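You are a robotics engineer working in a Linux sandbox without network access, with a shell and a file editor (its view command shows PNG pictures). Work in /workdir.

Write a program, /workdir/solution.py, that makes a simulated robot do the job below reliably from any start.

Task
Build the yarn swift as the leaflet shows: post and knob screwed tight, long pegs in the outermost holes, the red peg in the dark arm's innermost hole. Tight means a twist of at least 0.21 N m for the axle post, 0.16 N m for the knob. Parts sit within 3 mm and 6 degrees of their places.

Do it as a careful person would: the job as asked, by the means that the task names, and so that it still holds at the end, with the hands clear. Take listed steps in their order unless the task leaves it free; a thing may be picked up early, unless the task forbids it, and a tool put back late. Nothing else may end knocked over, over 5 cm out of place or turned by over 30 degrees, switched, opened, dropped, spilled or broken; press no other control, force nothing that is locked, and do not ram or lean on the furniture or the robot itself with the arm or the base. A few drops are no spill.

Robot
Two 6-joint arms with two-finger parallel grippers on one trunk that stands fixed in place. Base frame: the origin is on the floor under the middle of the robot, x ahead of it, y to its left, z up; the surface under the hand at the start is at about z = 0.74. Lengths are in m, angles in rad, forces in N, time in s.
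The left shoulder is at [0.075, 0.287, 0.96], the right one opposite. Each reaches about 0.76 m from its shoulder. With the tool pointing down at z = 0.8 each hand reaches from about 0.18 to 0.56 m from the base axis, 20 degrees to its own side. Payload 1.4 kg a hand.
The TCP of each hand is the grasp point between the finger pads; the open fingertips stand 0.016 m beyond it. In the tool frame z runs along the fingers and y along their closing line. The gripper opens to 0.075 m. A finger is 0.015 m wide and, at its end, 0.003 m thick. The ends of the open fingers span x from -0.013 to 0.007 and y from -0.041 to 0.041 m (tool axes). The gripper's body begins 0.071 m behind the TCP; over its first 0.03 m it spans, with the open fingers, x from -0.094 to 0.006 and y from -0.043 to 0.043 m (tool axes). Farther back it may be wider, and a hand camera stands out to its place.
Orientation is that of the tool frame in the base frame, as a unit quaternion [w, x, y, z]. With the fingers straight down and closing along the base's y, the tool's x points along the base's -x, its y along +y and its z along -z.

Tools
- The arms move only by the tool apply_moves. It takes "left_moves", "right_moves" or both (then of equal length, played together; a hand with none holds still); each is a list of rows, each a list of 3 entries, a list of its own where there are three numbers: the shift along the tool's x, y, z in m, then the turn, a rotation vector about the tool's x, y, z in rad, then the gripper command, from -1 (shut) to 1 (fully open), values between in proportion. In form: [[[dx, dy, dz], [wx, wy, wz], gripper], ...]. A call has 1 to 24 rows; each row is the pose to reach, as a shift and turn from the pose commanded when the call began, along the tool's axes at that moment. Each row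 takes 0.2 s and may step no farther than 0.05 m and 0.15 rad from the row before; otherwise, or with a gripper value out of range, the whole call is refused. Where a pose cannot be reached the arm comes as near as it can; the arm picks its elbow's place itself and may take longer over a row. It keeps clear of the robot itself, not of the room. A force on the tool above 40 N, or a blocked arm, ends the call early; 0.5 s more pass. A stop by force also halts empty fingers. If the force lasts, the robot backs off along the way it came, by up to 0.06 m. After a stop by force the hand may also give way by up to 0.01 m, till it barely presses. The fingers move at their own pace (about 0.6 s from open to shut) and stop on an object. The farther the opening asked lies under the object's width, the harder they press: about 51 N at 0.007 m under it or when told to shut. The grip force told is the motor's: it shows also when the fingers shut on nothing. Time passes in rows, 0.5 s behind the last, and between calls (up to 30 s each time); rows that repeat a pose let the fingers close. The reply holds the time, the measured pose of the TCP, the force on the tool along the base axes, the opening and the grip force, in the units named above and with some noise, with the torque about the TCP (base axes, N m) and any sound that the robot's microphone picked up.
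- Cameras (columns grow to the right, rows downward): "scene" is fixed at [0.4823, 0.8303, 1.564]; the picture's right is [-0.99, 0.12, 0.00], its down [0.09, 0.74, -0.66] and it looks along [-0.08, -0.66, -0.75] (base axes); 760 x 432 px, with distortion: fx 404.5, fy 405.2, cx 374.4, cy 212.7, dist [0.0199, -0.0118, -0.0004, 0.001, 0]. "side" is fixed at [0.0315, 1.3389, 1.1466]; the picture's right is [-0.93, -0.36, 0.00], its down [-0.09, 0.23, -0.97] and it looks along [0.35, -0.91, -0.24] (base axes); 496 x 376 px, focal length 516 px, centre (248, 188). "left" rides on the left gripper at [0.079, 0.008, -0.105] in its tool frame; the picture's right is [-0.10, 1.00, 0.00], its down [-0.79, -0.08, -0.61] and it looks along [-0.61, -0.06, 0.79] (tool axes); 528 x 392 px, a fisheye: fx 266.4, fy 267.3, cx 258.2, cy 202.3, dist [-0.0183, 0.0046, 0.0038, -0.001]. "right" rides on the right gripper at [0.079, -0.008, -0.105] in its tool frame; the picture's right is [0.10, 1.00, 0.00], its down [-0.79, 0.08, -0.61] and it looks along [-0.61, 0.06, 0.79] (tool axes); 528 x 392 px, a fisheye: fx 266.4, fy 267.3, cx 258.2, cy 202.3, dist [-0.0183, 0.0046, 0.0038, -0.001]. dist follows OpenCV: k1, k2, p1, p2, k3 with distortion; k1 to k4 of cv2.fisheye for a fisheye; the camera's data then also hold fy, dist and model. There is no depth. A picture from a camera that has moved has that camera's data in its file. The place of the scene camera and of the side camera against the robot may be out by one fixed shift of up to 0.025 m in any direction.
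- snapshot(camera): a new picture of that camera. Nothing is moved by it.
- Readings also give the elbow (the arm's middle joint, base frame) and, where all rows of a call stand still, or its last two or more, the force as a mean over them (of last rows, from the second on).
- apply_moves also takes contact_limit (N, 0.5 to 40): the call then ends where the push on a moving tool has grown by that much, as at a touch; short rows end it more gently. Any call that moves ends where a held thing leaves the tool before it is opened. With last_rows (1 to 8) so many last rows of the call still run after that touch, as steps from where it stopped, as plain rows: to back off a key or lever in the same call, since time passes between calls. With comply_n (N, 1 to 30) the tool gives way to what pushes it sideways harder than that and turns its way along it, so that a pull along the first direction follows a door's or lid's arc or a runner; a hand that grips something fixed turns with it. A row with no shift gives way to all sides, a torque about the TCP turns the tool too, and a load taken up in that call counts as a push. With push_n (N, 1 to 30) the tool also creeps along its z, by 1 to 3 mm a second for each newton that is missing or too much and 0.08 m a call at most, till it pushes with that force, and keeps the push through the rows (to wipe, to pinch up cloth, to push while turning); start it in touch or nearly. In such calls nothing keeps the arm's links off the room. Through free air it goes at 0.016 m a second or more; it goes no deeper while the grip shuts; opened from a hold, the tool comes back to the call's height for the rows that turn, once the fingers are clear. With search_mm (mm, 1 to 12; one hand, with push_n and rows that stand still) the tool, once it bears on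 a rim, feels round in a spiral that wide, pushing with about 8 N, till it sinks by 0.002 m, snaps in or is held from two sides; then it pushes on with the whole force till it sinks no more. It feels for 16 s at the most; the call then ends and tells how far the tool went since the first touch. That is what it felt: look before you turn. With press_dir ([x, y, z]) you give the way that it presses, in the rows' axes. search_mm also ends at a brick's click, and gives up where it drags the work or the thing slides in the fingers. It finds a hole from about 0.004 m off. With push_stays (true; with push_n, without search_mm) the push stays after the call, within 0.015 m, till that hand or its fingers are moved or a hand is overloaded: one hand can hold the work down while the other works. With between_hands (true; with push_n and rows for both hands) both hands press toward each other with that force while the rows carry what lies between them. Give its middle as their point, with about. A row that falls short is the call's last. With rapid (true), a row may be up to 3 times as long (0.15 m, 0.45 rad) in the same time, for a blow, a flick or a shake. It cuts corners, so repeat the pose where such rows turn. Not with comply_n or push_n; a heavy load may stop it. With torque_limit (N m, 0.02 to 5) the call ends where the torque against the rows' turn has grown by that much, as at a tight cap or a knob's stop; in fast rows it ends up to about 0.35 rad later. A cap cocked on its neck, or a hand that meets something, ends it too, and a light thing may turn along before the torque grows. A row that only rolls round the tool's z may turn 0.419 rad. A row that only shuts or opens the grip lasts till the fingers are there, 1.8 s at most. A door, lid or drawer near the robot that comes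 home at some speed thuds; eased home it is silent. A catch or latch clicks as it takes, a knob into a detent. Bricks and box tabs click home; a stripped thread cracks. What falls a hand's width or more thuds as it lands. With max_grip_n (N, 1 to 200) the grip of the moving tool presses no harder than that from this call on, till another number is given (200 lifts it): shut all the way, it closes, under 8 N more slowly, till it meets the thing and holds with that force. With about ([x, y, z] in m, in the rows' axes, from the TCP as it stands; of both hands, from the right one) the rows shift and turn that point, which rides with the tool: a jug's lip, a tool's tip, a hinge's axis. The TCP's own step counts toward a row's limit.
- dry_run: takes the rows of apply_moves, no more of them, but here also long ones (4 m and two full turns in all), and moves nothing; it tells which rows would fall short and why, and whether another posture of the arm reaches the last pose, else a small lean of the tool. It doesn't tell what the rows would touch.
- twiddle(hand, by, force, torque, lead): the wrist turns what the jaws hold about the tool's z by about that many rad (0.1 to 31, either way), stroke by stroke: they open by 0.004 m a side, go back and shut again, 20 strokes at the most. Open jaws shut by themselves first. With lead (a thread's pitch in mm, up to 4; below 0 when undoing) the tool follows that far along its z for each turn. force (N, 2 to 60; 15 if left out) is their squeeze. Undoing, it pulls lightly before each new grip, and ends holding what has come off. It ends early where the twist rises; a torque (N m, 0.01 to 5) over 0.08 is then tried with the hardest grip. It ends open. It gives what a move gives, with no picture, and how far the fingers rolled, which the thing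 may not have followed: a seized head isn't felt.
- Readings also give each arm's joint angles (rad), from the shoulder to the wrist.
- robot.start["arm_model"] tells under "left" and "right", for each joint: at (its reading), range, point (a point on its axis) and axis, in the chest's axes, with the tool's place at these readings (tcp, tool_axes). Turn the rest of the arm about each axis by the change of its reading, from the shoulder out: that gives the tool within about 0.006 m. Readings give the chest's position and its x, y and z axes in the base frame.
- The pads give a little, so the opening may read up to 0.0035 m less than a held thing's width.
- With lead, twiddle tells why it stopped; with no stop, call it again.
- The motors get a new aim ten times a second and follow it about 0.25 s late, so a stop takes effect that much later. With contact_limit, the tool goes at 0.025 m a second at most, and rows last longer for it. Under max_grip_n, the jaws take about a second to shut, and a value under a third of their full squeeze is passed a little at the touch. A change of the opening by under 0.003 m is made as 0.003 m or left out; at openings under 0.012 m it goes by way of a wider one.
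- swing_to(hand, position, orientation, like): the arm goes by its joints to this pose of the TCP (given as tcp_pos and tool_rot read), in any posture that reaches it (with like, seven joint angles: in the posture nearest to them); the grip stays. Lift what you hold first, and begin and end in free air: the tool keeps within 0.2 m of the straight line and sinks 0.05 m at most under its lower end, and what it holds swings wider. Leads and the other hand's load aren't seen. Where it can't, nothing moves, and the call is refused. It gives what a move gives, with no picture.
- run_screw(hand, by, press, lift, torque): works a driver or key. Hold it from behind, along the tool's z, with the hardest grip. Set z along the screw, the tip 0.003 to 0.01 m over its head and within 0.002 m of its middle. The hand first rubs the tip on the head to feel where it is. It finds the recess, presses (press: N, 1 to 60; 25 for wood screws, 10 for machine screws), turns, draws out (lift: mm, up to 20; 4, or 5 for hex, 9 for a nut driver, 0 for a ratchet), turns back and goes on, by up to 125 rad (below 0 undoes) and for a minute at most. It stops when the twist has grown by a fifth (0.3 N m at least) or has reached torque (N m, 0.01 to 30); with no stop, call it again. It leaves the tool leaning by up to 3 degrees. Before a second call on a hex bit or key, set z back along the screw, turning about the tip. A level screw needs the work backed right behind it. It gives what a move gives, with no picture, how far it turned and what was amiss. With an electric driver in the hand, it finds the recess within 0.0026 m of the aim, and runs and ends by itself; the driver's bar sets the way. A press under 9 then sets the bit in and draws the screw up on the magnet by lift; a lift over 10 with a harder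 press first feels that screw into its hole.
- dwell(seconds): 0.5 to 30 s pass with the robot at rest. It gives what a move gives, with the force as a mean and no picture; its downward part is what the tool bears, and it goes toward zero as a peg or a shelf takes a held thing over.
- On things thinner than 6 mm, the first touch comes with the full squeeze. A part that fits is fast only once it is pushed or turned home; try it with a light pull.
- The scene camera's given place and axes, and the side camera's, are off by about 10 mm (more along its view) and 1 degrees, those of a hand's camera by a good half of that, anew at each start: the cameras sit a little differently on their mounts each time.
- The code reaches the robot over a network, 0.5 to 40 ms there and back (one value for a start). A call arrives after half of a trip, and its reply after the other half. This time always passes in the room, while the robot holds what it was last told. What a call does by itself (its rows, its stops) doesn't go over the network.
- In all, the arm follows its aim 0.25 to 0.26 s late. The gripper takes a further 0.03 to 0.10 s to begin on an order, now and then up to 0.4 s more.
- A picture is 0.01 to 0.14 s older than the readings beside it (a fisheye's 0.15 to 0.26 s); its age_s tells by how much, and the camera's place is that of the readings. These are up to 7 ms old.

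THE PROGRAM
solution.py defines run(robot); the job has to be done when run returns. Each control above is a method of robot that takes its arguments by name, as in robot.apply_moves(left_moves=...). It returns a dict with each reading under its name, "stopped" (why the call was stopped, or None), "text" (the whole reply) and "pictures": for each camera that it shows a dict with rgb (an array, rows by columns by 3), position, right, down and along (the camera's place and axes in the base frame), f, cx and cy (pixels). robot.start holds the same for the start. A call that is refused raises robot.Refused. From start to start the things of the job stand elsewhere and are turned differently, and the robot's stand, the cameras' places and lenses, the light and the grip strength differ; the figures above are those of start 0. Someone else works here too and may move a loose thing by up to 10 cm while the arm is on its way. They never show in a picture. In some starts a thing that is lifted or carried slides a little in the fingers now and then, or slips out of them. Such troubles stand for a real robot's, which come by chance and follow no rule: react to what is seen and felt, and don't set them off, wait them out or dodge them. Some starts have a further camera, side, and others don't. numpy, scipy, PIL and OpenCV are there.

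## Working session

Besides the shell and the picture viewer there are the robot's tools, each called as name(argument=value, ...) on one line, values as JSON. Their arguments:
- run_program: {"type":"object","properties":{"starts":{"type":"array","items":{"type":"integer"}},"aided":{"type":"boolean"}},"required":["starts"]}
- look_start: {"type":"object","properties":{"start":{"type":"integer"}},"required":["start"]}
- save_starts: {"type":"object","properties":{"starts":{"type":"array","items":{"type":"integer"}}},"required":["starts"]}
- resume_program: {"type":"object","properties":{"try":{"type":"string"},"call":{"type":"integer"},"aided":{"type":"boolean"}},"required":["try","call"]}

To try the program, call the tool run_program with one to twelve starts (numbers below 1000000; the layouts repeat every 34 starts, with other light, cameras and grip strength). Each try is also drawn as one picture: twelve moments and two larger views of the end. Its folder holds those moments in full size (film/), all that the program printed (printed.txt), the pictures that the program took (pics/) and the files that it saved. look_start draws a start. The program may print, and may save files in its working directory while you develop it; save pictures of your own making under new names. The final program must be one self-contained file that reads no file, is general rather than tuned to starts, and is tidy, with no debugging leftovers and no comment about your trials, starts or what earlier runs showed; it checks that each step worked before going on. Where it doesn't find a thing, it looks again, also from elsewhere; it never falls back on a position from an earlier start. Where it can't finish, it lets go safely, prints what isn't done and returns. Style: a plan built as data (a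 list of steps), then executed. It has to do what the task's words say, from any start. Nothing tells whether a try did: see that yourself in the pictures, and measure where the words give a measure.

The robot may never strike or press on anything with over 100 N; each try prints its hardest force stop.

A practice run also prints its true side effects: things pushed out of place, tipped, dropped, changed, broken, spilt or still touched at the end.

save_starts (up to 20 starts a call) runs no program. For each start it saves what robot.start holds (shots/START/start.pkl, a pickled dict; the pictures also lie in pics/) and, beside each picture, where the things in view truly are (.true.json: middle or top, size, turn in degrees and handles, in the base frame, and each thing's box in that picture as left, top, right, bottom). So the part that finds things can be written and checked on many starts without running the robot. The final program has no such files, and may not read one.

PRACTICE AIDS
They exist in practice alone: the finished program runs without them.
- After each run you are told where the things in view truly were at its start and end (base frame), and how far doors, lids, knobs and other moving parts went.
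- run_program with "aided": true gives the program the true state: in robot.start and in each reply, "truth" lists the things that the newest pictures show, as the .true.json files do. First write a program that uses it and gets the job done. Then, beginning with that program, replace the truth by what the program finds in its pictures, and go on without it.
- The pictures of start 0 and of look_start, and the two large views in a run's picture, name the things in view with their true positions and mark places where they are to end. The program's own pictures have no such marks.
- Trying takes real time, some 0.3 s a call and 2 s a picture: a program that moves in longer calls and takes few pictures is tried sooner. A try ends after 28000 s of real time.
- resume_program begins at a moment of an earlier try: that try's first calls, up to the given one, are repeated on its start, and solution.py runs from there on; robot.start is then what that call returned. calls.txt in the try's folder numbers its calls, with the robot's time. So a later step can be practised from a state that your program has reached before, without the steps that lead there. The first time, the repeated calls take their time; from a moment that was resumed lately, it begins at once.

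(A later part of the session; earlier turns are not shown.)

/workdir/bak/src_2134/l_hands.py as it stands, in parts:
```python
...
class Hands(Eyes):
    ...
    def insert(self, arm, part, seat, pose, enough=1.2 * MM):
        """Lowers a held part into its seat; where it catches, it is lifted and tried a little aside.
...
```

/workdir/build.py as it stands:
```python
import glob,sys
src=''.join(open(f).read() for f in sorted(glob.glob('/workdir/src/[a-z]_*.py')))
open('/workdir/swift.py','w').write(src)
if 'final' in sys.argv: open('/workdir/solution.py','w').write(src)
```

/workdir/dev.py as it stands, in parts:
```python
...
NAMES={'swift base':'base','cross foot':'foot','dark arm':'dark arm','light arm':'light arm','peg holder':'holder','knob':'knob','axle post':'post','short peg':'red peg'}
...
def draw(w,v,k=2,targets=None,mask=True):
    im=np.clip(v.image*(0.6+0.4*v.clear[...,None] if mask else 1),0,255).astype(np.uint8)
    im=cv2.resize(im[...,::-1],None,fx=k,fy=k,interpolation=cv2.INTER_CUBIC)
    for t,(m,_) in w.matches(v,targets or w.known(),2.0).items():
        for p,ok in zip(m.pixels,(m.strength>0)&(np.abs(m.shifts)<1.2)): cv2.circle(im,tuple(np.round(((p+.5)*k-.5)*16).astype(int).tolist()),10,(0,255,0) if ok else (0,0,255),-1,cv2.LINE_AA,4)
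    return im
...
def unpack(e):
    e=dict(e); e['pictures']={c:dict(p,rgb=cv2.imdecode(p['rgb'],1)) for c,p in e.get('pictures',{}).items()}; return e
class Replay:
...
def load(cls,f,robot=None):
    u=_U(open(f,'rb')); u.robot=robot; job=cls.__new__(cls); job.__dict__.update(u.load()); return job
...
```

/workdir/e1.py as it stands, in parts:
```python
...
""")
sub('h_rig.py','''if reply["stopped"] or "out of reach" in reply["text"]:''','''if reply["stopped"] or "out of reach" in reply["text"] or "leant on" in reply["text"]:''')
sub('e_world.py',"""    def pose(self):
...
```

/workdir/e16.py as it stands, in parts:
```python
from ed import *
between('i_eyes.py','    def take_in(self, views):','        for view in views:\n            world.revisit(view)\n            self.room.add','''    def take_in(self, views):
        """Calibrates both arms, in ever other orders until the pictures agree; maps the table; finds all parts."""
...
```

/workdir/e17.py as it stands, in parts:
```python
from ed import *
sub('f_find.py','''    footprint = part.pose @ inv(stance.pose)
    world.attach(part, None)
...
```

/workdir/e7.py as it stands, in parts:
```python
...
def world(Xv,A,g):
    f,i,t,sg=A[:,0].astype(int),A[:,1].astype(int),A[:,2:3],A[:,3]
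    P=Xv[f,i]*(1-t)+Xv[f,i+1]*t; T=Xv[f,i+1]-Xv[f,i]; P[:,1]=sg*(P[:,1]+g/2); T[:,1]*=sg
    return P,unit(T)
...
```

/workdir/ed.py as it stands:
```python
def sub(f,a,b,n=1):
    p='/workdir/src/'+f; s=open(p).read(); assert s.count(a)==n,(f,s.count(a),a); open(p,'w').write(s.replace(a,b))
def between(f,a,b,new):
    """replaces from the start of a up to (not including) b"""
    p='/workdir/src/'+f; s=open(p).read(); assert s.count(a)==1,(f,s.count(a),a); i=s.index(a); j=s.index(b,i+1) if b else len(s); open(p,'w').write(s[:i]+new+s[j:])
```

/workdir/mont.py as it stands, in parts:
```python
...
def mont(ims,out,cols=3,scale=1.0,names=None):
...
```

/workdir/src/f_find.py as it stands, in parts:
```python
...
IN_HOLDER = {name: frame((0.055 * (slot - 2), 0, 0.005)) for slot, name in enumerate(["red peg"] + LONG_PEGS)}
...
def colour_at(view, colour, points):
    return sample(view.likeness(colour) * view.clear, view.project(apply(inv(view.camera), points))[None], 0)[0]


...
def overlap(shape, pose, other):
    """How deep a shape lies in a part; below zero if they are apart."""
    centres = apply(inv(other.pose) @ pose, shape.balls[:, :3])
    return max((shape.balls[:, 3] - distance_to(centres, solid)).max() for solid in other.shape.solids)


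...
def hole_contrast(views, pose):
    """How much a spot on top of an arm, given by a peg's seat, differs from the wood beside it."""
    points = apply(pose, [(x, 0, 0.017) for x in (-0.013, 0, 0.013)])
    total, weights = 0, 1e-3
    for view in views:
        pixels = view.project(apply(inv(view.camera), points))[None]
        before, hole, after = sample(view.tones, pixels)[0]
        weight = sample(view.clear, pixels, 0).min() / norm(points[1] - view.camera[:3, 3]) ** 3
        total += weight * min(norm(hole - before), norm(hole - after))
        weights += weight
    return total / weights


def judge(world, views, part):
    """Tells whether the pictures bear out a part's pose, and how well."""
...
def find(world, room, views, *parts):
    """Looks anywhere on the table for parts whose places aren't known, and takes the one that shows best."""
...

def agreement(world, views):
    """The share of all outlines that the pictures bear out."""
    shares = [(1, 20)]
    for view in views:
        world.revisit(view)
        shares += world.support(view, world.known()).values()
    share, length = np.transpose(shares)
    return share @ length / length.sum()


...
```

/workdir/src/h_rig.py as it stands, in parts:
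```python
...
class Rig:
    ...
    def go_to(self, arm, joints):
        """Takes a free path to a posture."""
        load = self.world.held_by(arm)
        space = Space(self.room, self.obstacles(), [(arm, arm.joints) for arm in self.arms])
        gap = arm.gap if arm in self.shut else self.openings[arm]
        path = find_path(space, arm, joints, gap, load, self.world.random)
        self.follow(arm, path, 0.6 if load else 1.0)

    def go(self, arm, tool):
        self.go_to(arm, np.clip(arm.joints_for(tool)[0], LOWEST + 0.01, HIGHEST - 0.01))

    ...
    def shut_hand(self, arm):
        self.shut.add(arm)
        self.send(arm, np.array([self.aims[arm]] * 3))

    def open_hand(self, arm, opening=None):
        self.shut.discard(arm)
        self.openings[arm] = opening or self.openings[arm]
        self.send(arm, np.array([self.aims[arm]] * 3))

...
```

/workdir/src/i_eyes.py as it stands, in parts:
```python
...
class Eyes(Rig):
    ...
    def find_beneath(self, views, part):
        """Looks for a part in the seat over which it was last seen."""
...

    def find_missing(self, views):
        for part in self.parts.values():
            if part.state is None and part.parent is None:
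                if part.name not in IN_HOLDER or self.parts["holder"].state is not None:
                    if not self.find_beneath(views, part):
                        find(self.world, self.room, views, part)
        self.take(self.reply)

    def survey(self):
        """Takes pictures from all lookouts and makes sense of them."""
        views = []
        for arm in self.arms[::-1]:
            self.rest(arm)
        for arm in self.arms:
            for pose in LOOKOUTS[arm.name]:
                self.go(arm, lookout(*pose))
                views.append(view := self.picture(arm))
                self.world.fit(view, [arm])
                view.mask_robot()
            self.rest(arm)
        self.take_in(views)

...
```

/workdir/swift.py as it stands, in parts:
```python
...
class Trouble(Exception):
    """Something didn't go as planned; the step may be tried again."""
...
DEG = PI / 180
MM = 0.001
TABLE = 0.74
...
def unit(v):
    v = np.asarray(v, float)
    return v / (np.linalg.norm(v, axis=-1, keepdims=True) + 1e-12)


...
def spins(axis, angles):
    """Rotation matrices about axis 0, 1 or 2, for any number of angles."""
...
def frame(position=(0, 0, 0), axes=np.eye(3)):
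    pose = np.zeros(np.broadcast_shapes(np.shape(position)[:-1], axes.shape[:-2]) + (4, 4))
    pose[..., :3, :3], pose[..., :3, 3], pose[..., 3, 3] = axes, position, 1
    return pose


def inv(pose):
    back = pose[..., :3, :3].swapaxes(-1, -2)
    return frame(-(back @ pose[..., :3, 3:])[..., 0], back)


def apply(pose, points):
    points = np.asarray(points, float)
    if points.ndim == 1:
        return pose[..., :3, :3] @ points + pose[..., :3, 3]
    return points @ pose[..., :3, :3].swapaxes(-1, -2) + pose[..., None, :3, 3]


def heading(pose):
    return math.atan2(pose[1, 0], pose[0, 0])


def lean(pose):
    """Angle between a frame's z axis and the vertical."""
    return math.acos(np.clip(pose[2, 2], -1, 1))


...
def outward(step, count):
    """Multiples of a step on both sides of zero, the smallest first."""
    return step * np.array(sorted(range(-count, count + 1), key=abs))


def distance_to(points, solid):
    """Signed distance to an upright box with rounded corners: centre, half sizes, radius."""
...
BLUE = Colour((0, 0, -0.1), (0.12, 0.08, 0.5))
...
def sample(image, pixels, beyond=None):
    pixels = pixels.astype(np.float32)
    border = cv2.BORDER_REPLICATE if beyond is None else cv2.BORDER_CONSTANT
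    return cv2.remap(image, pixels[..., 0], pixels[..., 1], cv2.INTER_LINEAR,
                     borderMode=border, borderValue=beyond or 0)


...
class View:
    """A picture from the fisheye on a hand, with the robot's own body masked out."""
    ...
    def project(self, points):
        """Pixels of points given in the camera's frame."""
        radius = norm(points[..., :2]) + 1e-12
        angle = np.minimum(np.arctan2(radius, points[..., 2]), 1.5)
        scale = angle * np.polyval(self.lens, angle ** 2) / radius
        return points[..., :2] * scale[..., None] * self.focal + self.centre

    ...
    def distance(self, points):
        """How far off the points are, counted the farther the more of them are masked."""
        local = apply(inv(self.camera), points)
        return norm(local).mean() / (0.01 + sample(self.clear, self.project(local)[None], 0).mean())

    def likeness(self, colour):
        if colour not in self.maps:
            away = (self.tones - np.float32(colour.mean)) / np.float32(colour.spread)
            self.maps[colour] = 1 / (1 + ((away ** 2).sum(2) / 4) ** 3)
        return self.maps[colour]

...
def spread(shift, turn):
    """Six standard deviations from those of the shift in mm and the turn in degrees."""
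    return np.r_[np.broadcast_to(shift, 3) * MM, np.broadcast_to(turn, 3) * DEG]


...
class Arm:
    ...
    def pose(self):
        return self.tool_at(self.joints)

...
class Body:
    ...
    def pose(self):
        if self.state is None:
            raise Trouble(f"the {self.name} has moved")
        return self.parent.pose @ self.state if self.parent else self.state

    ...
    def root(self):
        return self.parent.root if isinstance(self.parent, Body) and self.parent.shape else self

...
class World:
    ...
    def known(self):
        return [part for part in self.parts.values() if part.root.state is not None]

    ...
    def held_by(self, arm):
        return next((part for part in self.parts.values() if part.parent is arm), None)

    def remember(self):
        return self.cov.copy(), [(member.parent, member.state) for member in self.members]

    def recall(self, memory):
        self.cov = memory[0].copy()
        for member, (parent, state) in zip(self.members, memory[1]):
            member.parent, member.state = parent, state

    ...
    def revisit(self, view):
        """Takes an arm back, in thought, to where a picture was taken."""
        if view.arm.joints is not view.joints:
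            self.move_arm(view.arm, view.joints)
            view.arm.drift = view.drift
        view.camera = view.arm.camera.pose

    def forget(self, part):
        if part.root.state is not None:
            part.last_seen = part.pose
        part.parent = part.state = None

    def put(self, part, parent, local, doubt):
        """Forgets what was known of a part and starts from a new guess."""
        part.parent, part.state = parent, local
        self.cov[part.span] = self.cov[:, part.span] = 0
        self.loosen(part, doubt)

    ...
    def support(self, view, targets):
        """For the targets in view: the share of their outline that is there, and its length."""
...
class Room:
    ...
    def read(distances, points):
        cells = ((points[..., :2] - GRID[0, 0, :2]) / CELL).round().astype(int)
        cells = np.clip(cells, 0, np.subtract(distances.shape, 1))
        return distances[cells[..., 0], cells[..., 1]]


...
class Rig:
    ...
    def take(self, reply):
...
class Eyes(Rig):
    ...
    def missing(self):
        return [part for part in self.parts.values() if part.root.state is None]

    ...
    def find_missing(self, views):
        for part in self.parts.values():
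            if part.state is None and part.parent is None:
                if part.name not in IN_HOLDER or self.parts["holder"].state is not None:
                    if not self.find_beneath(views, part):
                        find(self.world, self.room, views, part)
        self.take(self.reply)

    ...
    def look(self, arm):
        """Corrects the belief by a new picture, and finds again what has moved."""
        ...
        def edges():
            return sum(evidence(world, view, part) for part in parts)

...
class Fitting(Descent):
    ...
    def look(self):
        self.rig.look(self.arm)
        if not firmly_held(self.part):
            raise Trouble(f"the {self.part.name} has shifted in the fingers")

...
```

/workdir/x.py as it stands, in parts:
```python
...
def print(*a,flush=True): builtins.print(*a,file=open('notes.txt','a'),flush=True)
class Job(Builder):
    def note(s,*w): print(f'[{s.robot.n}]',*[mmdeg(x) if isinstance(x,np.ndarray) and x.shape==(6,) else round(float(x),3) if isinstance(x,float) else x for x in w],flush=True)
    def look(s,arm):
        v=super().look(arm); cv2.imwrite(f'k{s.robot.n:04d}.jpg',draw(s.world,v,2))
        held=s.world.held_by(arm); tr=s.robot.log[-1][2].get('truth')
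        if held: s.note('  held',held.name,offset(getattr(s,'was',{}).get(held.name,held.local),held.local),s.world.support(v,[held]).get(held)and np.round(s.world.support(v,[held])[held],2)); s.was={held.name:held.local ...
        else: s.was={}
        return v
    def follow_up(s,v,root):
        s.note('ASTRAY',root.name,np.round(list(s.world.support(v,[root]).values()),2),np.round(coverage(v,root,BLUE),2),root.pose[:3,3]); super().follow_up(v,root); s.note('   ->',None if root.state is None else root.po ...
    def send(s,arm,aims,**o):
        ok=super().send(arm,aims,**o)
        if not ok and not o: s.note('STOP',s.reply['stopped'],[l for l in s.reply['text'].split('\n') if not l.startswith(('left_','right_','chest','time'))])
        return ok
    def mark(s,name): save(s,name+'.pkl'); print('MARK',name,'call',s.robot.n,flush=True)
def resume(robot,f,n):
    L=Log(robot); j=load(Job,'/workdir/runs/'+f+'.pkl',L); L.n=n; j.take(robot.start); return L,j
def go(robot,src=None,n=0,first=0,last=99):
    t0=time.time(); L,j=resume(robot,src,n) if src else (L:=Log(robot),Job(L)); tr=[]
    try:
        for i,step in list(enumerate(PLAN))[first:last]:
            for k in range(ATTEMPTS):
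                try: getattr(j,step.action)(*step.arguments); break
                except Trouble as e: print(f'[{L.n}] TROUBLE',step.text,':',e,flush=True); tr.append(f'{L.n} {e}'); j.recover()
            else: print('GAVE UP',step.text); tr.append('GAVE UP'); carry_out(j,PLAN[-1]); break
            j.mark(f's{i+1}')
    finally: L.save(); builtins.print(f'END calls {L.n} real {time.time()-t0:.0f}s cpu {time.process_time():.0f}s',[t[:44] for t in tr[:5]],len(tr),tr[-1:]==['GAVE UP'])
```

```bash
cd /workdir; export OMP_NUM_THREADS=1; cat > e18.py <<'E'
from ed import *
sub('f_find.py','''def agreement(world, views):''','''def at_rest(others, stance, footprints):
    """The poses in which a part lies over places on the table, borne by whatever is beneath it."""
    along = np.linspace(-0.5, 0.5, 25) * (stance.length or stance.width)
    points, slopes = apply(footprints, np.outer(along, X)), outward(0.015, 45)
    ground = np.zeros(points.shape[:2])
    for other in others:
        local = apply(inv(other.pose), points)
        for solid in other.shape.solids:
            top = apply(other.pose, solid[:3] + solid[5] * Z)[2] - TABLE
            ground = np.maximum(ground, top * (distance_to(local, solid + [0, 0, 0, 0, 0, 1, 0]) < stance.length / 20))
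    heights = (ground[:, None] - slopes[:, None] * along).max(2)
    tilts = spins(1, -np.arctan(slopes[heights.argmin(1)]))
    return footprints @ frame(np.outer(heights.min(1), Z), tilts) @ stance.pose


def find_fallen(world, views, part):
    """Looks near where a part was last seen for a pose on top of, or leaning on, other parts."""
    others, shape, before = [other for other in world.known() if other.root.parent is None], part.shape, world.remember()
    points = shape.edges[::1 + len(shape.edges) // 60, 0]
    points = points + 2 * MM * unit(shape.bounds[:3] - points)
    mean, scatter = np.r_[part.last_seen[:2, 3], heading(part.last_seen)], np.diag([0.04, 0.04, 0.5]) ** 2
    for _ in range(6):
        draws = world.random.multivariate_normal(mean, scatter, 2000)
        poses = at_rest(others, shape.stances[0], frame(draws * (1, 1, 0) + TABLE * Z, spins(2, draws[:, 2])))
        spots = apply(poses, points).reshape(-1, 3)
        scores = sum(colour_at(view, shape.colour, spots) - colour_at(view, BLUE, spots) for view in views)
        best = np.argsort(-scores.reshape(len(poses), -1).sum(1))[:30]
        mean, scatter = draws[best[0]], np.cov(draws[best].T) + 0.02 * scatter
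    world.put(part, None, poses[best[0]], spread(4, 4))
    nearest = sorted(views, key=lambda view: view.distance(apply(part.pose, points)))[:3]
    judge(world, nearest, part)
    if not judge(world, nearest, part)[0] or any(overlap(shape, part.pose, other) > 5 * MM for other in others):
        world.recall(before)


def agreement(world, views):''')
sub('f_find.py','''    return sample(view.likeness(colour) * view.clear, view.project(apply(inv(view.camera), points))[None], 0)[0]''','''    pixels = view.project(apply(inv(view.camera), points))
    return sample(view.likeness(colour) * view.clear, pixels.reshape(-1, *pixels.shape[-2:]), 0).reshape(pixels.shape[:-1])''')
sub('f_find.py','''        spots = apply(poses, points).reshape(-1, 3)
''','''        spots = apply(poses, points)
''')
sub('f_find.py','np.argsort(-scores.reshape(len(poses), -1).sum(1))','np.argsort(-scores.sum(1))')
E
python3 e18.py; python3 build.py; cat > t23.py <<'E'
"""t23 RUN pkl part dropcall lastcall: offline search for a fallen part"""
from dev import *
run,pk,name,a,b=sys.argv[1:6]; a=int(a); b=int(b)
class J(Builder):
    def note(s,*w): print(*w)
    def picture(s,arm): return View(s.pic,arm,s.world.other(arm))
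    def follow_up(s,v,root):
        print('  ASTRAY',root.name,np.round(list(s.world.support(v,[root]).values()),2),root.pose[:3,3]); super().follow_up(v,root); print('   ->',None if root.state is None else root.pose[:3,3])
R=Replay('runs/'+run); j=load(J,f'runs/{run}/{pk}.pkl',R); w=j.world; p=j.parts[name]
e=R.log[a][2]; h='left' if 'left hand' in e['stopped'] else 'right'; j.take(e); arm=w.arms[h]
w.forget(p); yaw=heading(arm.pose); p.last_seen=frame(arm.pose[:3,3],spins(2,yaw))@frame((float(sys.argv[6]),0,-.02)); print('last',p.last_seen[:3,3],yaw/DEG)
views=[]
for n,k,e in R.log[a+1:b]:
    e=unpack(e)
    if n!='snapshot': j.take(e); continue
    j.pic=e['pictures'][k['camera']]; views.append(j.look(w.arms[k['camera']])); t=time.time()
    j.find_missing(views)
    if p.state is None and len(views)>1: find_fallen(w,views,p); j.take(j.reply)
    print(len(views),f'{time.time()-t:.1f}s',[q.name for q in j.missing()],[(t['centre'],t['yaw'],t['tilt']) for t in e['truth'] if NAMES.get(t['name'])==name])
    if p.state is not None: print('   ',apply(p.pose,(0,0,p.shape.height/2)),heading(p.pose)/DEG,lean(p.pose)/DEG); break
ims=[]
for v in views[-6:]: w.revisit(v); ims.append(draw(w,v,1))
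mont(ims,'v/a.png',3,1.2)
E
python3 t23.py 033_start80 s4 foot 75 110 0.056
```

```text
last [0.375 0.179 0.82 ] 178.56303148726425
1 0.9s ['foot'] [([0.377, 0.2, 0.769], 16.0, 8)]
2 2.0s [] [([0.377, 0.2, 0.769], 16.0, 8)]
    [0.361 0.205 0.769] -163.09104487437185 8.565049112289154
```

View /workdir/v/a.png

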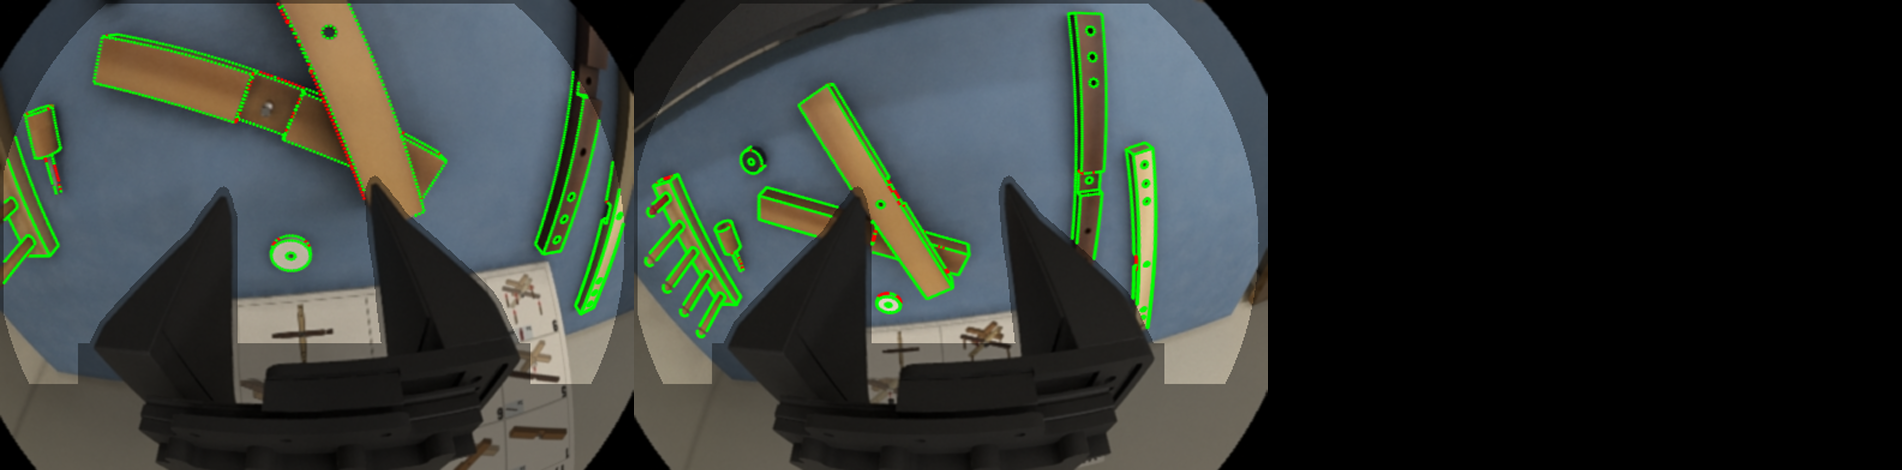

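```bash
cd /workdir; export OMP_NUM_THREADS=1; cat > e19.py <<'E'
from ed import *
sub('f_find.py','(distance_to(local, solid + [0, 0, 0, 0, 0, 1, 0]) < stance.length / 20))','(distance_to(local, solid + [0, 0, 0, 0, 0, 1, 0]) < 0))')
sub('f_find.py','''    mean, scatter = np.r_[part.last_seen[:2, 3], heading(part.last_seen)], np.diag([0.04, 0.04, 0.5]) ** 2
''','''    mean = np.r_[part.last_seen[:2, 3], heading(part.last_seen)]
    scatter = np.diag([0.04, 0.04, 2 if shape.round else 0.5]) ** 2
''')
sub('f_find.py','at_rest(others, shape.stances[0],','at_rest(others, shape.stances[-1],')
between('i_eyes.py','    def find_missing(self, views):','    def survey','''    def find_missing(self, views):
        for part in self.parts.values():
            if part.state is None and (part.name not in IN_HOLDER or self.parts["holder"].state is not None):
                found = self.find_beneath(views, part) or find(self.world, self.room, views, part)
                if not found and len(views) > 2 and part.last_seen[2, 3] > TABLE + 0.004:
                    find_fallen(self.world, views, part)
        self.take(self.reply)

''')
sub('h_rig.py','0.6 if load else 1.0','0.4 if load else 1.0')
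E
python3 e19.py; python3 build.py; python3 - <<'E'
s=open('x.py').read()
s=s.replace('''    def mark(s,name)''','''    chance=0; dropped=()
    def follow(s,arm,path,speed=1.0):
        load=s.world.held_by(arm)
        if load and load.name not in s.dropped and len(path)>5 and DR.random()<s.chance:
            s.dropped=(*s.dropped,load.name); super().follow(arm,path[:max(2,int(len(path)*DR.uniform(.1,.9)))],speed)
            s.note('TESTDROP',load.name,load.pose[:3,3],lean(load.pose)/DEG); s.open_hand(arm); s.shut_hand(arm); raise Trouble('drop '+load.name)
        super().follow(arm,path,speed)
    def mark(s,name)''')
s=s.replace('class Job(Builder):','DR=np.random.default_rng()\nclass Job(Builder):')
s=s.replace('def go(robot,src=None,n=0,first=0,last=99):','def go(robot,src=None,n=0,first=0,last=99,chance=0):\n    Job.chance=chance')
open('x.py','w').write(s)
E
cat > solution.py <<'E'
import sys; sys.path.insert(0,'/workdir')
from x import go
def run(robot): go(robot,chance=0.4)
E
python3 t23.py 033_start80 s4 foot 75 110 0.056
```

```text
last [0.375 0.179 0.82 ] 178.56303148726425
1 1.0s ['foot'] [([0.377, 0.2, 0.769], 16.0, 8)]
2 2.1s [] [([0.377, 0.2, 0.769], 16.0, 8)]
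    [0.364 0.206 0.769] -163.1007895349164 8.556215222364084
```

run_program(starts=[33,35,37,38,41,44,45,51], aided=true)

```text
start 33: the program ran to its end; ended at 1461 s after 678 calls; force stops 0; side effects: none; picture: runs/034_start33/film.png
truly, at the start (base frame, m): swift base middle [0.445, 0.241, 0.758], turned 166.0 degrees; cross foot middle [0.432, -0.09, 0.752], turned -176.0 degrees; glide washer middle [0.222, 0.051, 0.744], turned -167.0 degrees; glide washer middle [0.463, 0.08, 0.744], turned 176.0 degrees; dark arm middle [0.411, 0.478, 0.75], turned -173.0 degrees; light arm middle [0.556, 0.601, 0.75], turned 172.0 degrees; long peg middle [0.333, -0.234, 0.803], turned -92.0 degrees; long peg middle [0.388, -0.236, 0.803], turned -92.0 degrees; long peg middle [0.442, -0.238, 0.803], turned -92.0 degrees; long peg middle [0.497, -0.241, 0.803], turned -92.0 degrees; short peg middle [0.278, -0.231, 0.779], turned -92.0 degrees; axle post middle [0.228, -0.092, 0.755], turned 123.0 degrees; knob middle [0.445, -0.012, 0.75], turned -154.0 degrees; peg holder middle [0.388, -0.236, 0.751], turned -92.0 degrees
truly, at the end (base frame, m): swift base middle [0.401, 0.165, 0.758], turned -134.0 degrees; cross foot middle [0.401, 0.165, 0.752], turned 137.0 degrees; glide washer middle [0.4, 0.165, 0.813], turned 135.0 degrees; glide washer middle [0.4, 0.165, 0.841], turned 22.0 degrees; dark arm middle [0.4, 0.165, 0.827], turned -44.0 degrees; light arm middle [0.4, 0.165, 0.827], turned 48.0 degrees; long peg middle [0.263, 0.298, 0.879], turned 61.0 degrees; long peg middle [0.341, -0.063, 0.799], turned -34.0 degrees; long peg middle [0.442, -0.238, 0.803], turned -92.0 degrees; long peg middle [0.497, -0.241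, 0.803], turned -92.0 degrees; short peg middle [0.277, -0.231, 0.779], turned -92.0 degrees; axle post middle [0.401, 0.165, 0.811], turned -81.0 degrees; knob middle [0.401, 0.165, 0.856], turned 72.0 degrees; peg holder middle [0.387, -0.236, 0.751], turned -92.0 degrees
END calls 678 real 1722s cpu 152s ['77 drop foot', '140 drop post', '293 drop washer 1', '388 drop washer 2', '442 drop knob'] 14 True

start 35: the program ran to its end; ended at 320 s after 174 calls; force stops 0; side effects: none; picture: runs/034_start35/film.png
truly, at the start (base frame, m): swift base middle [0.481, 0.242, 0.758], turned 99.0 degrees; cross foot middle [0.467, 0.012, 0.752], turned -5.0 degrees; glide washer middle [0.584, 0.174, 0.744], turned -100.0 degrees; glide washer middle [0.701, 0.123, 0.744], turned -49.0 degrees; dark arm middle [0.528, 0.474, 0.75], turned 171.0 degrees; light arm middle [0.505, 0.632, 0.75], turned 165.0 degrees; long peg middle [0.399, -0.151, 0.803], turned -110.0 degrees; long peg middle [0.45, -0.169, 0.803], turned -110.0 degrees; long peg middle [0.502, -0.188, 0.803], turned -110.0 degrees; long peg middle [0.554, -0.207, 0.803], turned -110.0 degrees; short peg middle [0.347, -0.132, 0.779], turned -110.0 degrees; axle post middle [0.642, -0.181, 0.755], turned -123.0 degrees; knob middle [0.612, 0.261, 0.75], turned -149.0 degrees; peg holder middle [0.45, -0.169, 0.751], turned -110.0 degrees
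truly, at the end (base frame, m): 
END calls 174 real 428s cpu 63s ['42 drop washer 2', '71 the left arm was stopped on its way', '87 drop base', '141 the right arm was stopped on its way', '145 no hand can take the post there'] 12 True

start 37: the program crashed; ended at 1113 s after 522 calls; force stops 0; side effects: none; picture: runs/034_start37/film.png
truly, at the start (base frame, m): swift base middle [0.414, 0.234, 0.758], turned -72.0 degrees; cross foot middle [0.291, 0.09, 0.752], turned 82.0 degrees; glide washer middle [0.542, 0.117, 0.744], turned -98.0 degrees; glide washer middle [0.603, 0.254, 0.744], turned 103.0 degrees; dark arm middle [0.659, 0.495, 0.75], turned 178.0 degrees; light arm middle [0.547, 0.615, 0.75], turned 172.0 degrees; long peg middle [0.363, -0.259, 0.803], turned -77.0 degrees; long peg middle [0.417, -0.247, 0.803], turned -77.0 degrees; long peg middle [0.471, -0.235, 0.803], turned -77.0 degrees; long peg middle [0.524, -0.223, 0.803], turned -77.0 degrees; short peg middle [0.31, -0.271, 0.779], turned -77.0 degrees; axle post middle [0.538, -0.03, 0.755], turned -45.0 degrees; knob middle [0.598, -0.12, 0.75], turned -30.0 degrees; peg holder middle [0.417, -0.247, 0.751], turned -77.0 degrees
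truly, at the end (base frame, m): swift base middle [0.391, 0.151, 0.758], turned -73.0 degrees; cross foot middle [0.391, 0.151, 0.752], turned -162.0 degrees; glide washer middle [0.391, 0.15, 0.841], turned -156.0 degrees; glide washer middle [0.391, 0.151, 0.813], turned -145.0 degrees; dark arm middle [0.391, 0.15, 0.827], turned 47.0 degrees; light arm middle [0.391, 0.15, 0.827], turned 138.0 degrees; long peg middle [0.363, -0.259, 0.803], turned -77.0 degrees; long peg middle [0.417, -0.247, 0.803], turned -77.0 degrees; long peg middle [0.471, -0.235, 0.803], turned -77.0 degrees; long peg middle [0.524, -0.223, 0.803], turned -77.0 degrees; short peg middle [0.31, -0.271, 0.779], turned -77.0 degrees; axle post middle [0.391, 0.151, 0.811], turned 72.0 degrees; knob middle [0.373, 0.389, 0.756], turned -45.0 degrees; peg holder middle [0.417, -0.247, 0.751], turned -77.0 degrees; leaflet middle [0.793, 0.188, 0.873], turned -95.0 degrees
Traceback (most recent call last):
  File "/workdir/x.py", line 35, in go
    try: getattr(j,step.action)(*step.arguments); break
         ~~~~~~~~~~~~~~~~~~~~~~^^^^^^^^^^^^^^^^^
  File "/workdir/swift.py", line 2597, in screw
    self.screw_down(arm, part, seat, twist)
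    ~~~~~~~~~~~~~~~^^^^^^^^^^^^^^^^^^^^^^^^
  File "/workdir/swift.py", line 2354, in screw_down
    self.close_on(arm, part)
    ~~~~~~~~~~~~~^^^^^^^^^^^
  File "/workdir/swift.py", line 1998, in close_on
    raise Trouble(f"the fingers missed the {part.name}")
swift.Trouble: the fingers missed the knob

During handling of the above exception, another exception occurred:

Traceback (most recent call last):
  File "solution.py", line 3, in run
    def run(robot): go(robot,chance=0.4)
                    ~~^^^^^^^^^^^^^^^^^^
  File "/workdir/x.py", line 36, in go
    except Trouble as e: print(f'[{L.n}] TROUBLE',step.text,':',e,flush=True); tr.append(f'{L.n} {e}'); j.recover()
                                                                                                        ~~~~~~~~~^^
  File "/workdir/swift.py", line 2129, in recover
    self.find_missing([self.look(arm)])
    ~~~~~~~~~~~~~~~~~^^^^^^^^^^^^^^^^^^
  File "/workdir/swift.py", line 1505, in find_missing
    found = self.find_beneath(views, part) or find(self.world, self.room, views, part)
            ~~~~~~~~~~~~~~~~~^^^^^^^^^^^^^
  File "/workdir/swift.py", line 1499, in find_beneath
    return find_in_seat(self.world, views, part, parent, local, strung(0, seat.depth, 0.005))
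                                                                ~~~~~~^^^^^^^^^^^^^^^^^^^^^^
  File "/workdir/swift.py", line 132, in strung
    count = max(2, 1 + math.ceil(norm(np.subtract(end, start)) / spacing))
                                 ~~~~^^^^^^^^^^^^^^^^^^^^^^^^^
  File "/workdir/swift.py", line 40, in norm
    return np.linalg.norm(v, axis=-1)
           ~~~~~~~~~~~~~~^^^^^^^^^^^^
numpy.exceptions.AxisError: axis -1 is out of bounds for array of dimension 0

start 38: the program ran to its end; ended at 1100 s after 609 calls; force stops 1, the hardest at 43 N; side effects: none; picture: runs/034_start38/film.png
truly, at the start (base frame, m): swift base middle [0.497, 0.253, 0.758], turned -45.0 degrees; cross foot middle [0.365, 0.021, 0.752], turned -4.0 degrees; glide washer middle [0.297, 0.323, 0.744], turned 66.0 degrees; glide washer middle [0.535, -0.05, 0.744], turned 102.0 degrees; dark arm middle [0.39, 0.489, 0.75], turned 1.0 degrees; light arm middle [0.475, 0.559, 0.75], turned -176.0 degrees; long peg middle [0.399, -0.151, 0.803], turned -89.0 degrees; long peg middle [0.454, -0.15, 0.803], turned -89.0 degrees; long peg middle [0.509, -0.149, 0.803], turned -89.0 degrees; long peg middle [0.564, -0.148, 0.803], turned -89.0 degrees; short peg middle [0.344, -0.152, 0.779], turned -89.0 degrees; axle post middle [0.23, 0.209, 0.755], turned 52.0 degrees; knob middle [0.578, 0.051, 0.75], turned 43.0 degrees; peg holder middle [0.454, -0.15, 0.751], turned -89.0 degrees
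truly, at the end (base frame, m): swift base middle [0.407, 0.148, 0.758], turned -11.0 degrees; cross foot middle [0.408, 0.148, 0.752], turned -101.0 degrees; glide washer middle [0.408, 0.148, 0.813], turned 122.0 degrees; glide washer middle [0.535, -0.05, 0.744], turned 102.0 degrees; dark arm middle [0.407, 0.147, 0.827], turned 12.0 degrees; light arm middle [0.289, 0.521, 0.75], turned 135.0 degrees; long peg middle [0.399, -0.151, 0.803], turned -89.0 degrees; long peg middle [0.454, -0.15, 0.803], turned -89.0 degrees; long peg middle [0.509, -0.149, 0.803], turned -89.0 degrees; long peg middle [0.564, -0.148, 0.803], turned -89.0 degrees; short peg middle [0.344, -0.152, 0.779], turned -89.0 degrees; axle post middle [0.407, 0.148, 0.811], turned 109.0 degrees; knob middle [0.578, 0.051, 0.75], turned 43.0 degrees; peg holder middle [0.454, -0.15, 0.751], turned -89.0 degrees
take the hands clear: the left arm was stopped on its way
END calls 609 real 1568s cpu 118s ['62 drop base', '243 drop washer 1', '307 drop light arm', "379 the light arm doesn't go in", "391 the light arm doesn't go in"] 11 True

start 41: the program ran to its end; ended at 1729 s after 772 calls; force stops 0; side effects: none; picture: runs/034_start41/film.png
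truly, at the start (base frame, m): swift base middle [0.505, 0.073, 0.758], turned 92.0 degrees; cross foot middle [0.451, -0.149, 0.752], turned 1.0 degrees; glide washer middle [0.645, -0.235, 0.744], turned -16.0 degrees; glide washer middle [0.453, -0.348, 0.744], turned -4.0 degrees; dark arm middle [0.518, 0.288, 0.75], turned -4.0 degrees; light arm middle [0.596, 0.432, 0.75], turned -8.0 degrees; long peg middle [0.386, -0.269, 0.803], turned -88.0 degrees; long peg middle [0.441, -0.267, 0.803], turned -88.0 degrees; long peg middle [0.496, -0.266, 0.803], turned -88.0 degrees; long peg middle [0.551, -0.264, 0.803], turned -88.0 degrees; short peg middle [0.331, -0.27, 0.779], turned -88.0 degrees; axle post middle [0.398, -0.004, 0.755], turned 37.0 degrees; knob middle [0.581, 0.03, 0.75], turned 50.0 degrees; peg holder middle [0.441, -0.267, 0.751], turned -88.0 degrees
truly, at the end (base frame, m): swift base middle [0.39, 0.125, 0.758], turned -133.0 degrees; cross foot middle [0.391, 0.125, 0.752], turned -43.0 degrees; glide washer middle [0.39, 0.124, 0.813], turned -104.0 degrees; glide washer middle [0.39, 0.124, 0.841], turned -17.0 degrees; dark arm middle [0.389, 0.125, 0.827], turned -127.0 degrees; light arm middle [0.39, 0.125, 0.827], turned -37.0 degrees; long peg middle [0.347, -0.141, 0.799], turned -1.0 degrees; long peg middle [0.441, -0.267, 0.803], turned -88.0 degrees; long peg middle [0.496, -0.266, 0.803], turned -88.0 degrees; long peg middle [0.551, -0.264, 0.803], turned -88.0 degrees; short peg middle [0.331, -0.27, 0.779], turned -88.0 degrees; axle post middle [0.39, 0.125, 0.811], turned 102.0 degrees; knob middle [0.39, 0.125, 0.856], turned 153.0 degrees; peg holder middle [0.441, -0.267, 0.751], turned -88.0 degrees
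END calls 772 real 1960s cpu 242s ['96 the post has moved', '113 drop post', '261 drop washer 1', '416 drop washer 2', '428 the fingers missed the washer 2'] 14 True

start 44: the program crashed; ended at 1793 s after 833 calls; force stops 0; side effects: none; picture: runs/034_start44/film.png
truly, at the start (base frame, m): swift base middle [0.347, 0.185, 0.758], turned 140.0 degrees; cross foot middle [0.553, 0.073, 0.752], turned 94.0 degrees; glide washer middle [0.368, -0.091, 0.744], turned 23.0 degrees; glide washer middle [0.658, -0.266, 0.744], turned 123.0 degrees; dark arm middle [0.527, 0.388, 0.75], turned 177.0 degrees; light arm middle [0.461, 0.56, 0.75], turned 25.0 degrees; long peg middle [0.281, -0.287, 0.803], turned -95.0 degrees; long peg middle [0.335, -0.292, 0.803], turned -95.0 degrees; long peg middle [0.39, -0.297, 0.803], turned -95.0 degrees; long peg middle [0.445, -0.302, 0.803], turned -95.0 degrees; short peg middle [0.226, -0.282, 0.779], turned -95.0 degrees; axle post middle [0.276, 0.005, 0.755], turned -31.0 degrees; knob middle [0.461, 0.023, 0.75], turned 75.0 degrees; peg holder middle [0.335, -0.292, 0.751], turned -95.0 degrees
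truly, at the end (base frame, m): swift base middle [0.399, 0.175, 0.758], turned -133.0 degrees; cross foot middle [0.4, 0.175, 0.752], turned -43.0 degrees; glide washer middle [0.4, 0.176, 0.813], turned -82.0 degrees; glide washer middle [0.399, 0.176, 0.841], turned 80.0 degrees; dark arm middle [0.4, 0.176, 0.827], turned 19.0 degrees; light arm middle [0.4, 0.176, 0.827], turned 108.0 degrees; long peg middle [0.58, 0.238, 0.879], turned -72.0 degrees; long peg middle [0.339, 0.358, 0.878], turned 33.0 degrees; long peg middle [0.219, 0.114, 0.879], turned -116.0 degrees; long peg middle [0.64, 0.138, 0.748], turned 4.0 degrees; short peg middle [0.224, -0.282, 0.779], turned -96.0 degrees; axle post middle [0.399, 0.175, 0.811], turned -7.0 degrees; knob middle [0.399, 0.175, 0.856], turned -118.0 degrees; peg holder middle [0.334, -0.292, 0.751], turned -96.0 degrees; leaflet middle [0.747, 0.103, 0.873], turned -90.0 degrees
long peg 4 isn't to be seen"] 10 False
Traceback (most recent call last):
  File "/workdir/x.py", line 35, in go
    try: getattr(j,step.action)(*step.arguments); break
         ~~~~~~~~~~~~~~~~~~~~~~^^^^^^^^^^^^^^^^^
  File "/workdir/swift.py", line 2641, in plug
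    self.grip(part, hop)
    ~~~~~~~~~^^^^^^^^^^^
  File "/workdir/swift.py", line 2003, in grip
    self.close_on(arm, part)
    ~~~~~~~~~~~~~^^^^^^^^^^^
  File "/workdir/swift.py", line 1998, in close_on
    raise Trouble(f"the fingers missed the {part.name}")
swift.Trouble: the fingers missed the long peg 4

During handling of the above exception, another exception occurred:

Traceback (most recent call last):
  File "solution.py", line 3, in run
    def run(robot): go(robot,chance=0.4)
                    ~~^^^^^^^^^^^^^^^^^^
  File "/workdir/x.py", line 36, in go
    except Trouble as e: print(f'[{L.n}] TROUBLE',step.text,':',e,flush=True); tr.append(f'{L.n} {e}'); j.recover()
                                                                                                        ~~~~~~~~~^^
  File "/workdir/swift.py", line 2129, in recover
    self.find_missing([self.look(arm)])
    ~~~~~~~~~~~~~~~~~^^^^^^^^^^^^^^^^^^
  File "/workdir/swift.py", line 1505, in find_missing
    found = self.find_beneath(views, part) or find(self.world, self.room, views, part)
            ~~~~~~~~~~~~~~~~~^^^^^^^^^^^^^
  File "/workdir/swift.py", line 1499, in find_beneath
    return find_in_seat(self.world, views, part, parent, local, strung(0, seat.depth, 0.005))
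                                                                ~~~~~~^^^^^^^^^^^^^^^^^^^^^^
  File "/workdir/swift.py", line 132, in strung
    count = max(2, 1 + math.ceil(norm(np.subtract(end, start)) / spacing))
                                 ~~~~^^^^^^^^^^^^^^^^^^^^^^^^^
  File "/workdir/swift.py", line 40, in norm
    return np.linalg.norm(v, axis=-1)
           ~~~~~~~~~~~~~~^^^^^^^^^^^^
numpy.exceptions.AxisError: axis -1 is out of bounds for array of dimension 0

start 45: the program ran to its end; ended at 546 s after 319 calls; force stops 0; side effects: none; picture: runs/034_start45/film.png
truly, at the start (base frame, m): swift base middle [0.458, 0.172, 0.758], turned -90.0 degrees; cross foot middle [0.496, -0.085, 0.752], turned 163.0 degrees; glide washer middle [0.298, -0.088, 0.744], turned -142.0 degrees; glide washer middle [0.401, 0.084, 0.744], turned -88.0 degrees; dark arm middle [0.562, 0.249, 0.75], turned -85.0 degrees; light arm middle [0.348, 0.454, 0.75], turned 85.0 degrees; long peg middle [0.322, -0.245, 0.803], turned -77.0 degrees; long peg middle [0.376, -0.233, 0.803], turned -77.0 degrees; long peg middle [0.429, -0.221, 0.803], turned -77.0 degrees; long peg middle [0.483, -0.209, 0.803], turned -77.0 degrees; short peg middle [0.268, -0.258, 0.779], turned -77.0 degrees; axle post middle [0.307, 0.025, 0.755], turned 155.0 degrees; knob middle [0.604, -0.212, 0.75], turned 95.0 degrees; peg holder middle [0.376, -0.233, 0.751], turned -77.0 degrees
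truly, at the end (base frame, m): 
END calls 319 real 768s cpu 83s ['43 drop light arm', '94 drop foot', "191 the foot doesn't go in", "203 the foot doesn't go in", "259 the foot doesn't go in"] 10 True

start 51: the program ran to its end; ended at 927 s after 378 calls; force stops 0; side effects: none; picture: runs/034_start51/film.png
truly, at the start (base frame, m): swift base middle [0.337, 0.378, 0.758], turned 17.0 degrees; cross foot middle [0.58, 0.24, 0.752], turned 108.0 degrees; glide washer middle [0.25, 0.035, 0.744], turned 16.0 degrees; glide washer middle [0.371, 0.254, 0.744], turned -11.0 degrees; dark arm middle [0.494, 0.518, 0.75], turned 2.0 degrees; light arm middle [0.465, 0.604, 0.75], turned -3.0 degrees; long peg middle [0.288, -0.136, 0.803], turned -79.0 degrees; long peg middle [0.342, -0.126, 0.803], turned -79.0 degrees; long peg middle [0.396, -0.115, 0.803], turned -79.0 degrees; long peg middle [0.45, -0.104, 0.803], turned -79.0 degrees; short peg middle [0.234, -0.147, 0.779], turned -79.0 degrees; axle post middle [0.504, 0.025, 0.755], turned 107.0 degrees; knob middle [0.609, -0.075, 0.75], turned 16.0 degrees; peg holder middle [0.342, -0.126, 0.751], turned -79.0 degrees
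truly, at the end (base frame, m): swift base middle [0.414, 0.175, 0.758], turned 75.0 degrees; cross foot middle [0.414, 0.175, 0.752], turned -15.0 degrees; glide washer middle [0.25, 0.035, 0.744], turned 16.0 degrees; glide washer middle [0.371, 0.254, 0.744], turned -11.0 degrees; dark arm middle [0.494, 0.518, 0.75], turned 2.0 degrees; light arm middle [0.465, 0.604, 0.75], turned -3.0 degrees; long peg middle [0.288, -0.136, 0.803], turned -79.0 degrees; long peg middle [0.342, -0.126, 0.803], turned -79.0 degrees; long peg middle [0.396, -0.115, 0.803], turned -79.0 degrees; long peg middle [0.45, -0.104, 0.803], turned -79.0 degrees; short peg middle [0.234, -0.147, 0.779], turned -79.0 degrees; axle post middle [0.402, 0.142, 0.811], turned 82.0 degrees; knob middle [0.318, -0.036, 0.75], turned -62.0 degrees; peg holder middle [0.342, -0.126, 0.751], turned -79.0 degrees
END calls 378 real 1005s cpu 257s ['42 drop base', '119 drop post', "155 the post isn't to be seen", "188 the post isn't to be seen", "222 the post isn't to be seen"] 10 True
```

```bash
cd /workdir; for r in 33 35 37 38; do echo == $r; grep -E "TESTDROP|TROUBLE|STOP|GAVE|hop |drag |aside" runs/034_start$r/notes.txt | cut -c1-130 | awk '{k=$0; sub(/^\[[0-9]+\] /,"",k); if (k!=p) print; p=k}' | tail -22; done
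```

```text
== 33
[280] hop washer 1 left [0.002 0.    0.018] 2.88 [0.401 0.171 0.809]
[291] TESTDROP washer 1 [0.253 0.063 0.817] 0.569
[293] TROUBLE put the first washer on : drop washer 1
[297] hop washer 1 left [0.002 0.    0.018] 2.88 [0.401 0.171 0.809]
[320] hop dark arm left [-0.003  0.     0.019] 3.142 [0.402 0.172 0.817]
[345] hop light arm left [-0.039 -0.     0.02 ] 2.618 [0.402 0.171 0.817]
[376] hop washer 2 left [-0.    -0.     0.017] 3.142 [0.403 0.17  0.837]
[386] TESTDROP washer 2 [0.306 0.535 0.813] 0.894
[388] TROUBLE put the second washer on : drop washer 2
[392] hop washer 2 left [-0.    -0.     0.017] 3.142 [0.403 0.17  0.837]
[430] hop knob left [-0.003 -0.     0.018] 3.142 [0.403 0.17  0.846]
[440] TESTDROP knob [0.447 0.007 0.809] 1.114
[442] TROUBLE screw the knob tight : drop knob
[446] hop knob left [-0.003 -0.     0.017] 3.142 [0.403 0.17  0.846]
[588] hop long peg 1 right [0.001 0.    0.087] 2.88 [0.271 0.033 0.82 ]
[633] hop long peg 2 right [ 0.001 -0.     0.087] 2.88 [0.272 0.032 0.823]
[645] TESTDROP long peg 2 [ 0.344 -0.059  0.836] 1.453
[647] TROUBLE press long peg 2 into an outermost hole : drop long peg 2
[654] hop long peg 2 right [-0.011 -0.     0.084] 1.571 [0.541 0.04  0.819]
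[657] TROUBLE press long peg 2 into an outermost hole : the long peg 2 has moved
[661] TROUBLE press long peg 2 into an outermost hole : no hand can take the long peg 2 there
GAVE UP press long peg 2 into an outermost hole
== 35
[30] hop washer 2 left [-0.004  0.     0.019] 2.618 [0.315 0.6   0.74 ]
[40] TESTDROP washer 2 [0.548 0.367 0.802] 5.471
[42] TROUBLE set out the base : drop washer 2
[46] hop washer 2 left [-0.004  0.     0.019] 2.618 [0.315 0.6   0.74 ]
[63] hop base left [-0.004 -0.     0.019] 3.142 [0.415 0.17  0.74 ]
[71] STOP stopped in row 8 (left hand): the held thing left the tool; the commanded pose is now the measured one ["left joints all
[71] TROUBLE set out the base : the left arm was stopped on its way
[75] hop base left [-0.004  0.     0.019] 3.142 [0.415 0.17  0.74 ]
[85] TESTDROP base [0.435 0.227 0.766] 1.592
[87] TROUBLE set out the base : drop base
[91] hop base left [-0.004  0.     0.019] 3.142 [0.415 0.17  0.74 ]
[108] hop foot left [-0.038  0.     0.02 ] 2.88 [0.416 0.17  0.74 ]
[130] hop post right [ 0.004 -0.     0.031] 2.356 [0.315 0.04  0.74 ]
[141] STOP stopped in row 7 (right hand): the held thing left the tool; the commanded pose is now the measured one ["right joints 
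[141] TROUBLE screw the axle post tight : the right arm was stopped on its way
[145] TROUBLE screw the axle post tight : no hand can take the post there
GAVE UP screw the axle post tight
== 37
[30] hop washer 2 left [-0.004 -0.     0.019] 2.618 [0.28 0.52 0.74]
[40] TESTDROP washer 2 [0.511 0.276 0.766] 11.941
[42] TROUBLE set out the base : drop washer 2
[46] hop washer 2 left [-0.    -0.     0.017] 3.142 [0.28 0.44 0.74]
[63] hop base left [-0.004  0.     0.019] 3.142 [0.405 0.155 0.74 ]
[79] hop foot left [-0.056 -0.     0.019] 3.142 [0.405 0.153 0.74 ]
[101] hop post left [-0.005  0.     0.024] 1.047 [ 0.306 -0.019  0.755]
[117] hop post right [ 0.004 -0.     0.031] 2.356 [ 0.28 -0.08  0.74]
[136] hop post left [-0.    -0.     0.033] 3.142 [0.404 0.154 0.764]
[230] hop washer 1 left [ 0.002 -0.     0.018] 2.88 [0.401 0.152 0.809]
[296] TROUBLE put the first washer on : the washer 1 doesn't go in
[318] hop dark arm left [-0.064  0.     0.02 ] 2.618 [0.401 0.152 0.817]
[342] hop light arm left [-0.064  0.     0.02 ] 2.618 [0.402 0.151 0.817]
[366] hop washer 2 left [-0.    -0.     0.018] 3.142 [0.402 0.152 0.837]
[408] hop knob right [-0.004  0.     0.019] 2.618 [ 0.315 -0.04   0.74 ]
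[420] TESTDROP knob [ 0.433 -0.058  0.805] 5.977
[422] TROUBLE screw the knob tight : drop knob
[432] hop knob right [-0.003  0.     0.018] 3.142 [ 0.28 -0.08  0.74]
[448] hop knob left [-0.003 -0.     0.018] 3.142 [0.401 0.151 0.846]
[519] TROUBLE screw the knob tight : the fingers missed the knob
== 38
[30] hop post left [-0.005  0.     0.03 ] 2.094 [ 0.406 -0.031  0.755]
[50] hop base left [-0.003 -0.     0.02 ] 2.88 [0.415 0.155 0.74 ]
[60] TESTDROP base [0.468 0.22  0.792] 3.197
[62] TROUBLE set out the base : drop base
[68] hop base left [-0.004 -0.     0.019] 3.142 [0.415 0.155 0.74 ]
[84] hop foot left [-0.064  0.     0.019] 3.142 [0.417 0.155 0.74 ]
[118] hop post left [ 0.004 -0.     0.031] 2.356 [0.35 0.24 0.74]
[137] hop post left [-0.    -0.     0.033] 3.142 [0.416 0.154 0.764]
[231] hop washer 1 left [ 0.002 -0.     0.018] 2.88 [0.415 0.152 0.809]
[241] TESTDROP washer 1 [0.326 0.303 0.819] 2.255
[243] TROUBLE put the first washer on : drop washer 1
[247] hop washer 1 left [-0.    -0.     0.018] 3.142 [0.415 0.152 0.809]
[271] hop dark arm left [-0.003 -0.     0.019] 3.142 [0.415 0.152 0.817]
[295] hop light arm left [-0.038 -0.     0.02 ] 2.88 [0.415 0.151 0.817]
[305] TESTDROP light arm [0.489 0.505 0.909] 3.123
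[307] TROUBLE cross the light arm over it : drop light arm
[313] hop light arm left [-0.039 -0.     0.02 ] 2.618 [0.415 0.151 0.817]
[379] TROUBLE cross the light arm over it : the light arm doesn't go in
GAVE UP cross the light arm over it
[597] STOP stopped in row 8 (left hand): the force on the tool passed its limit at 43 N (the readings are from after the stop); th
```

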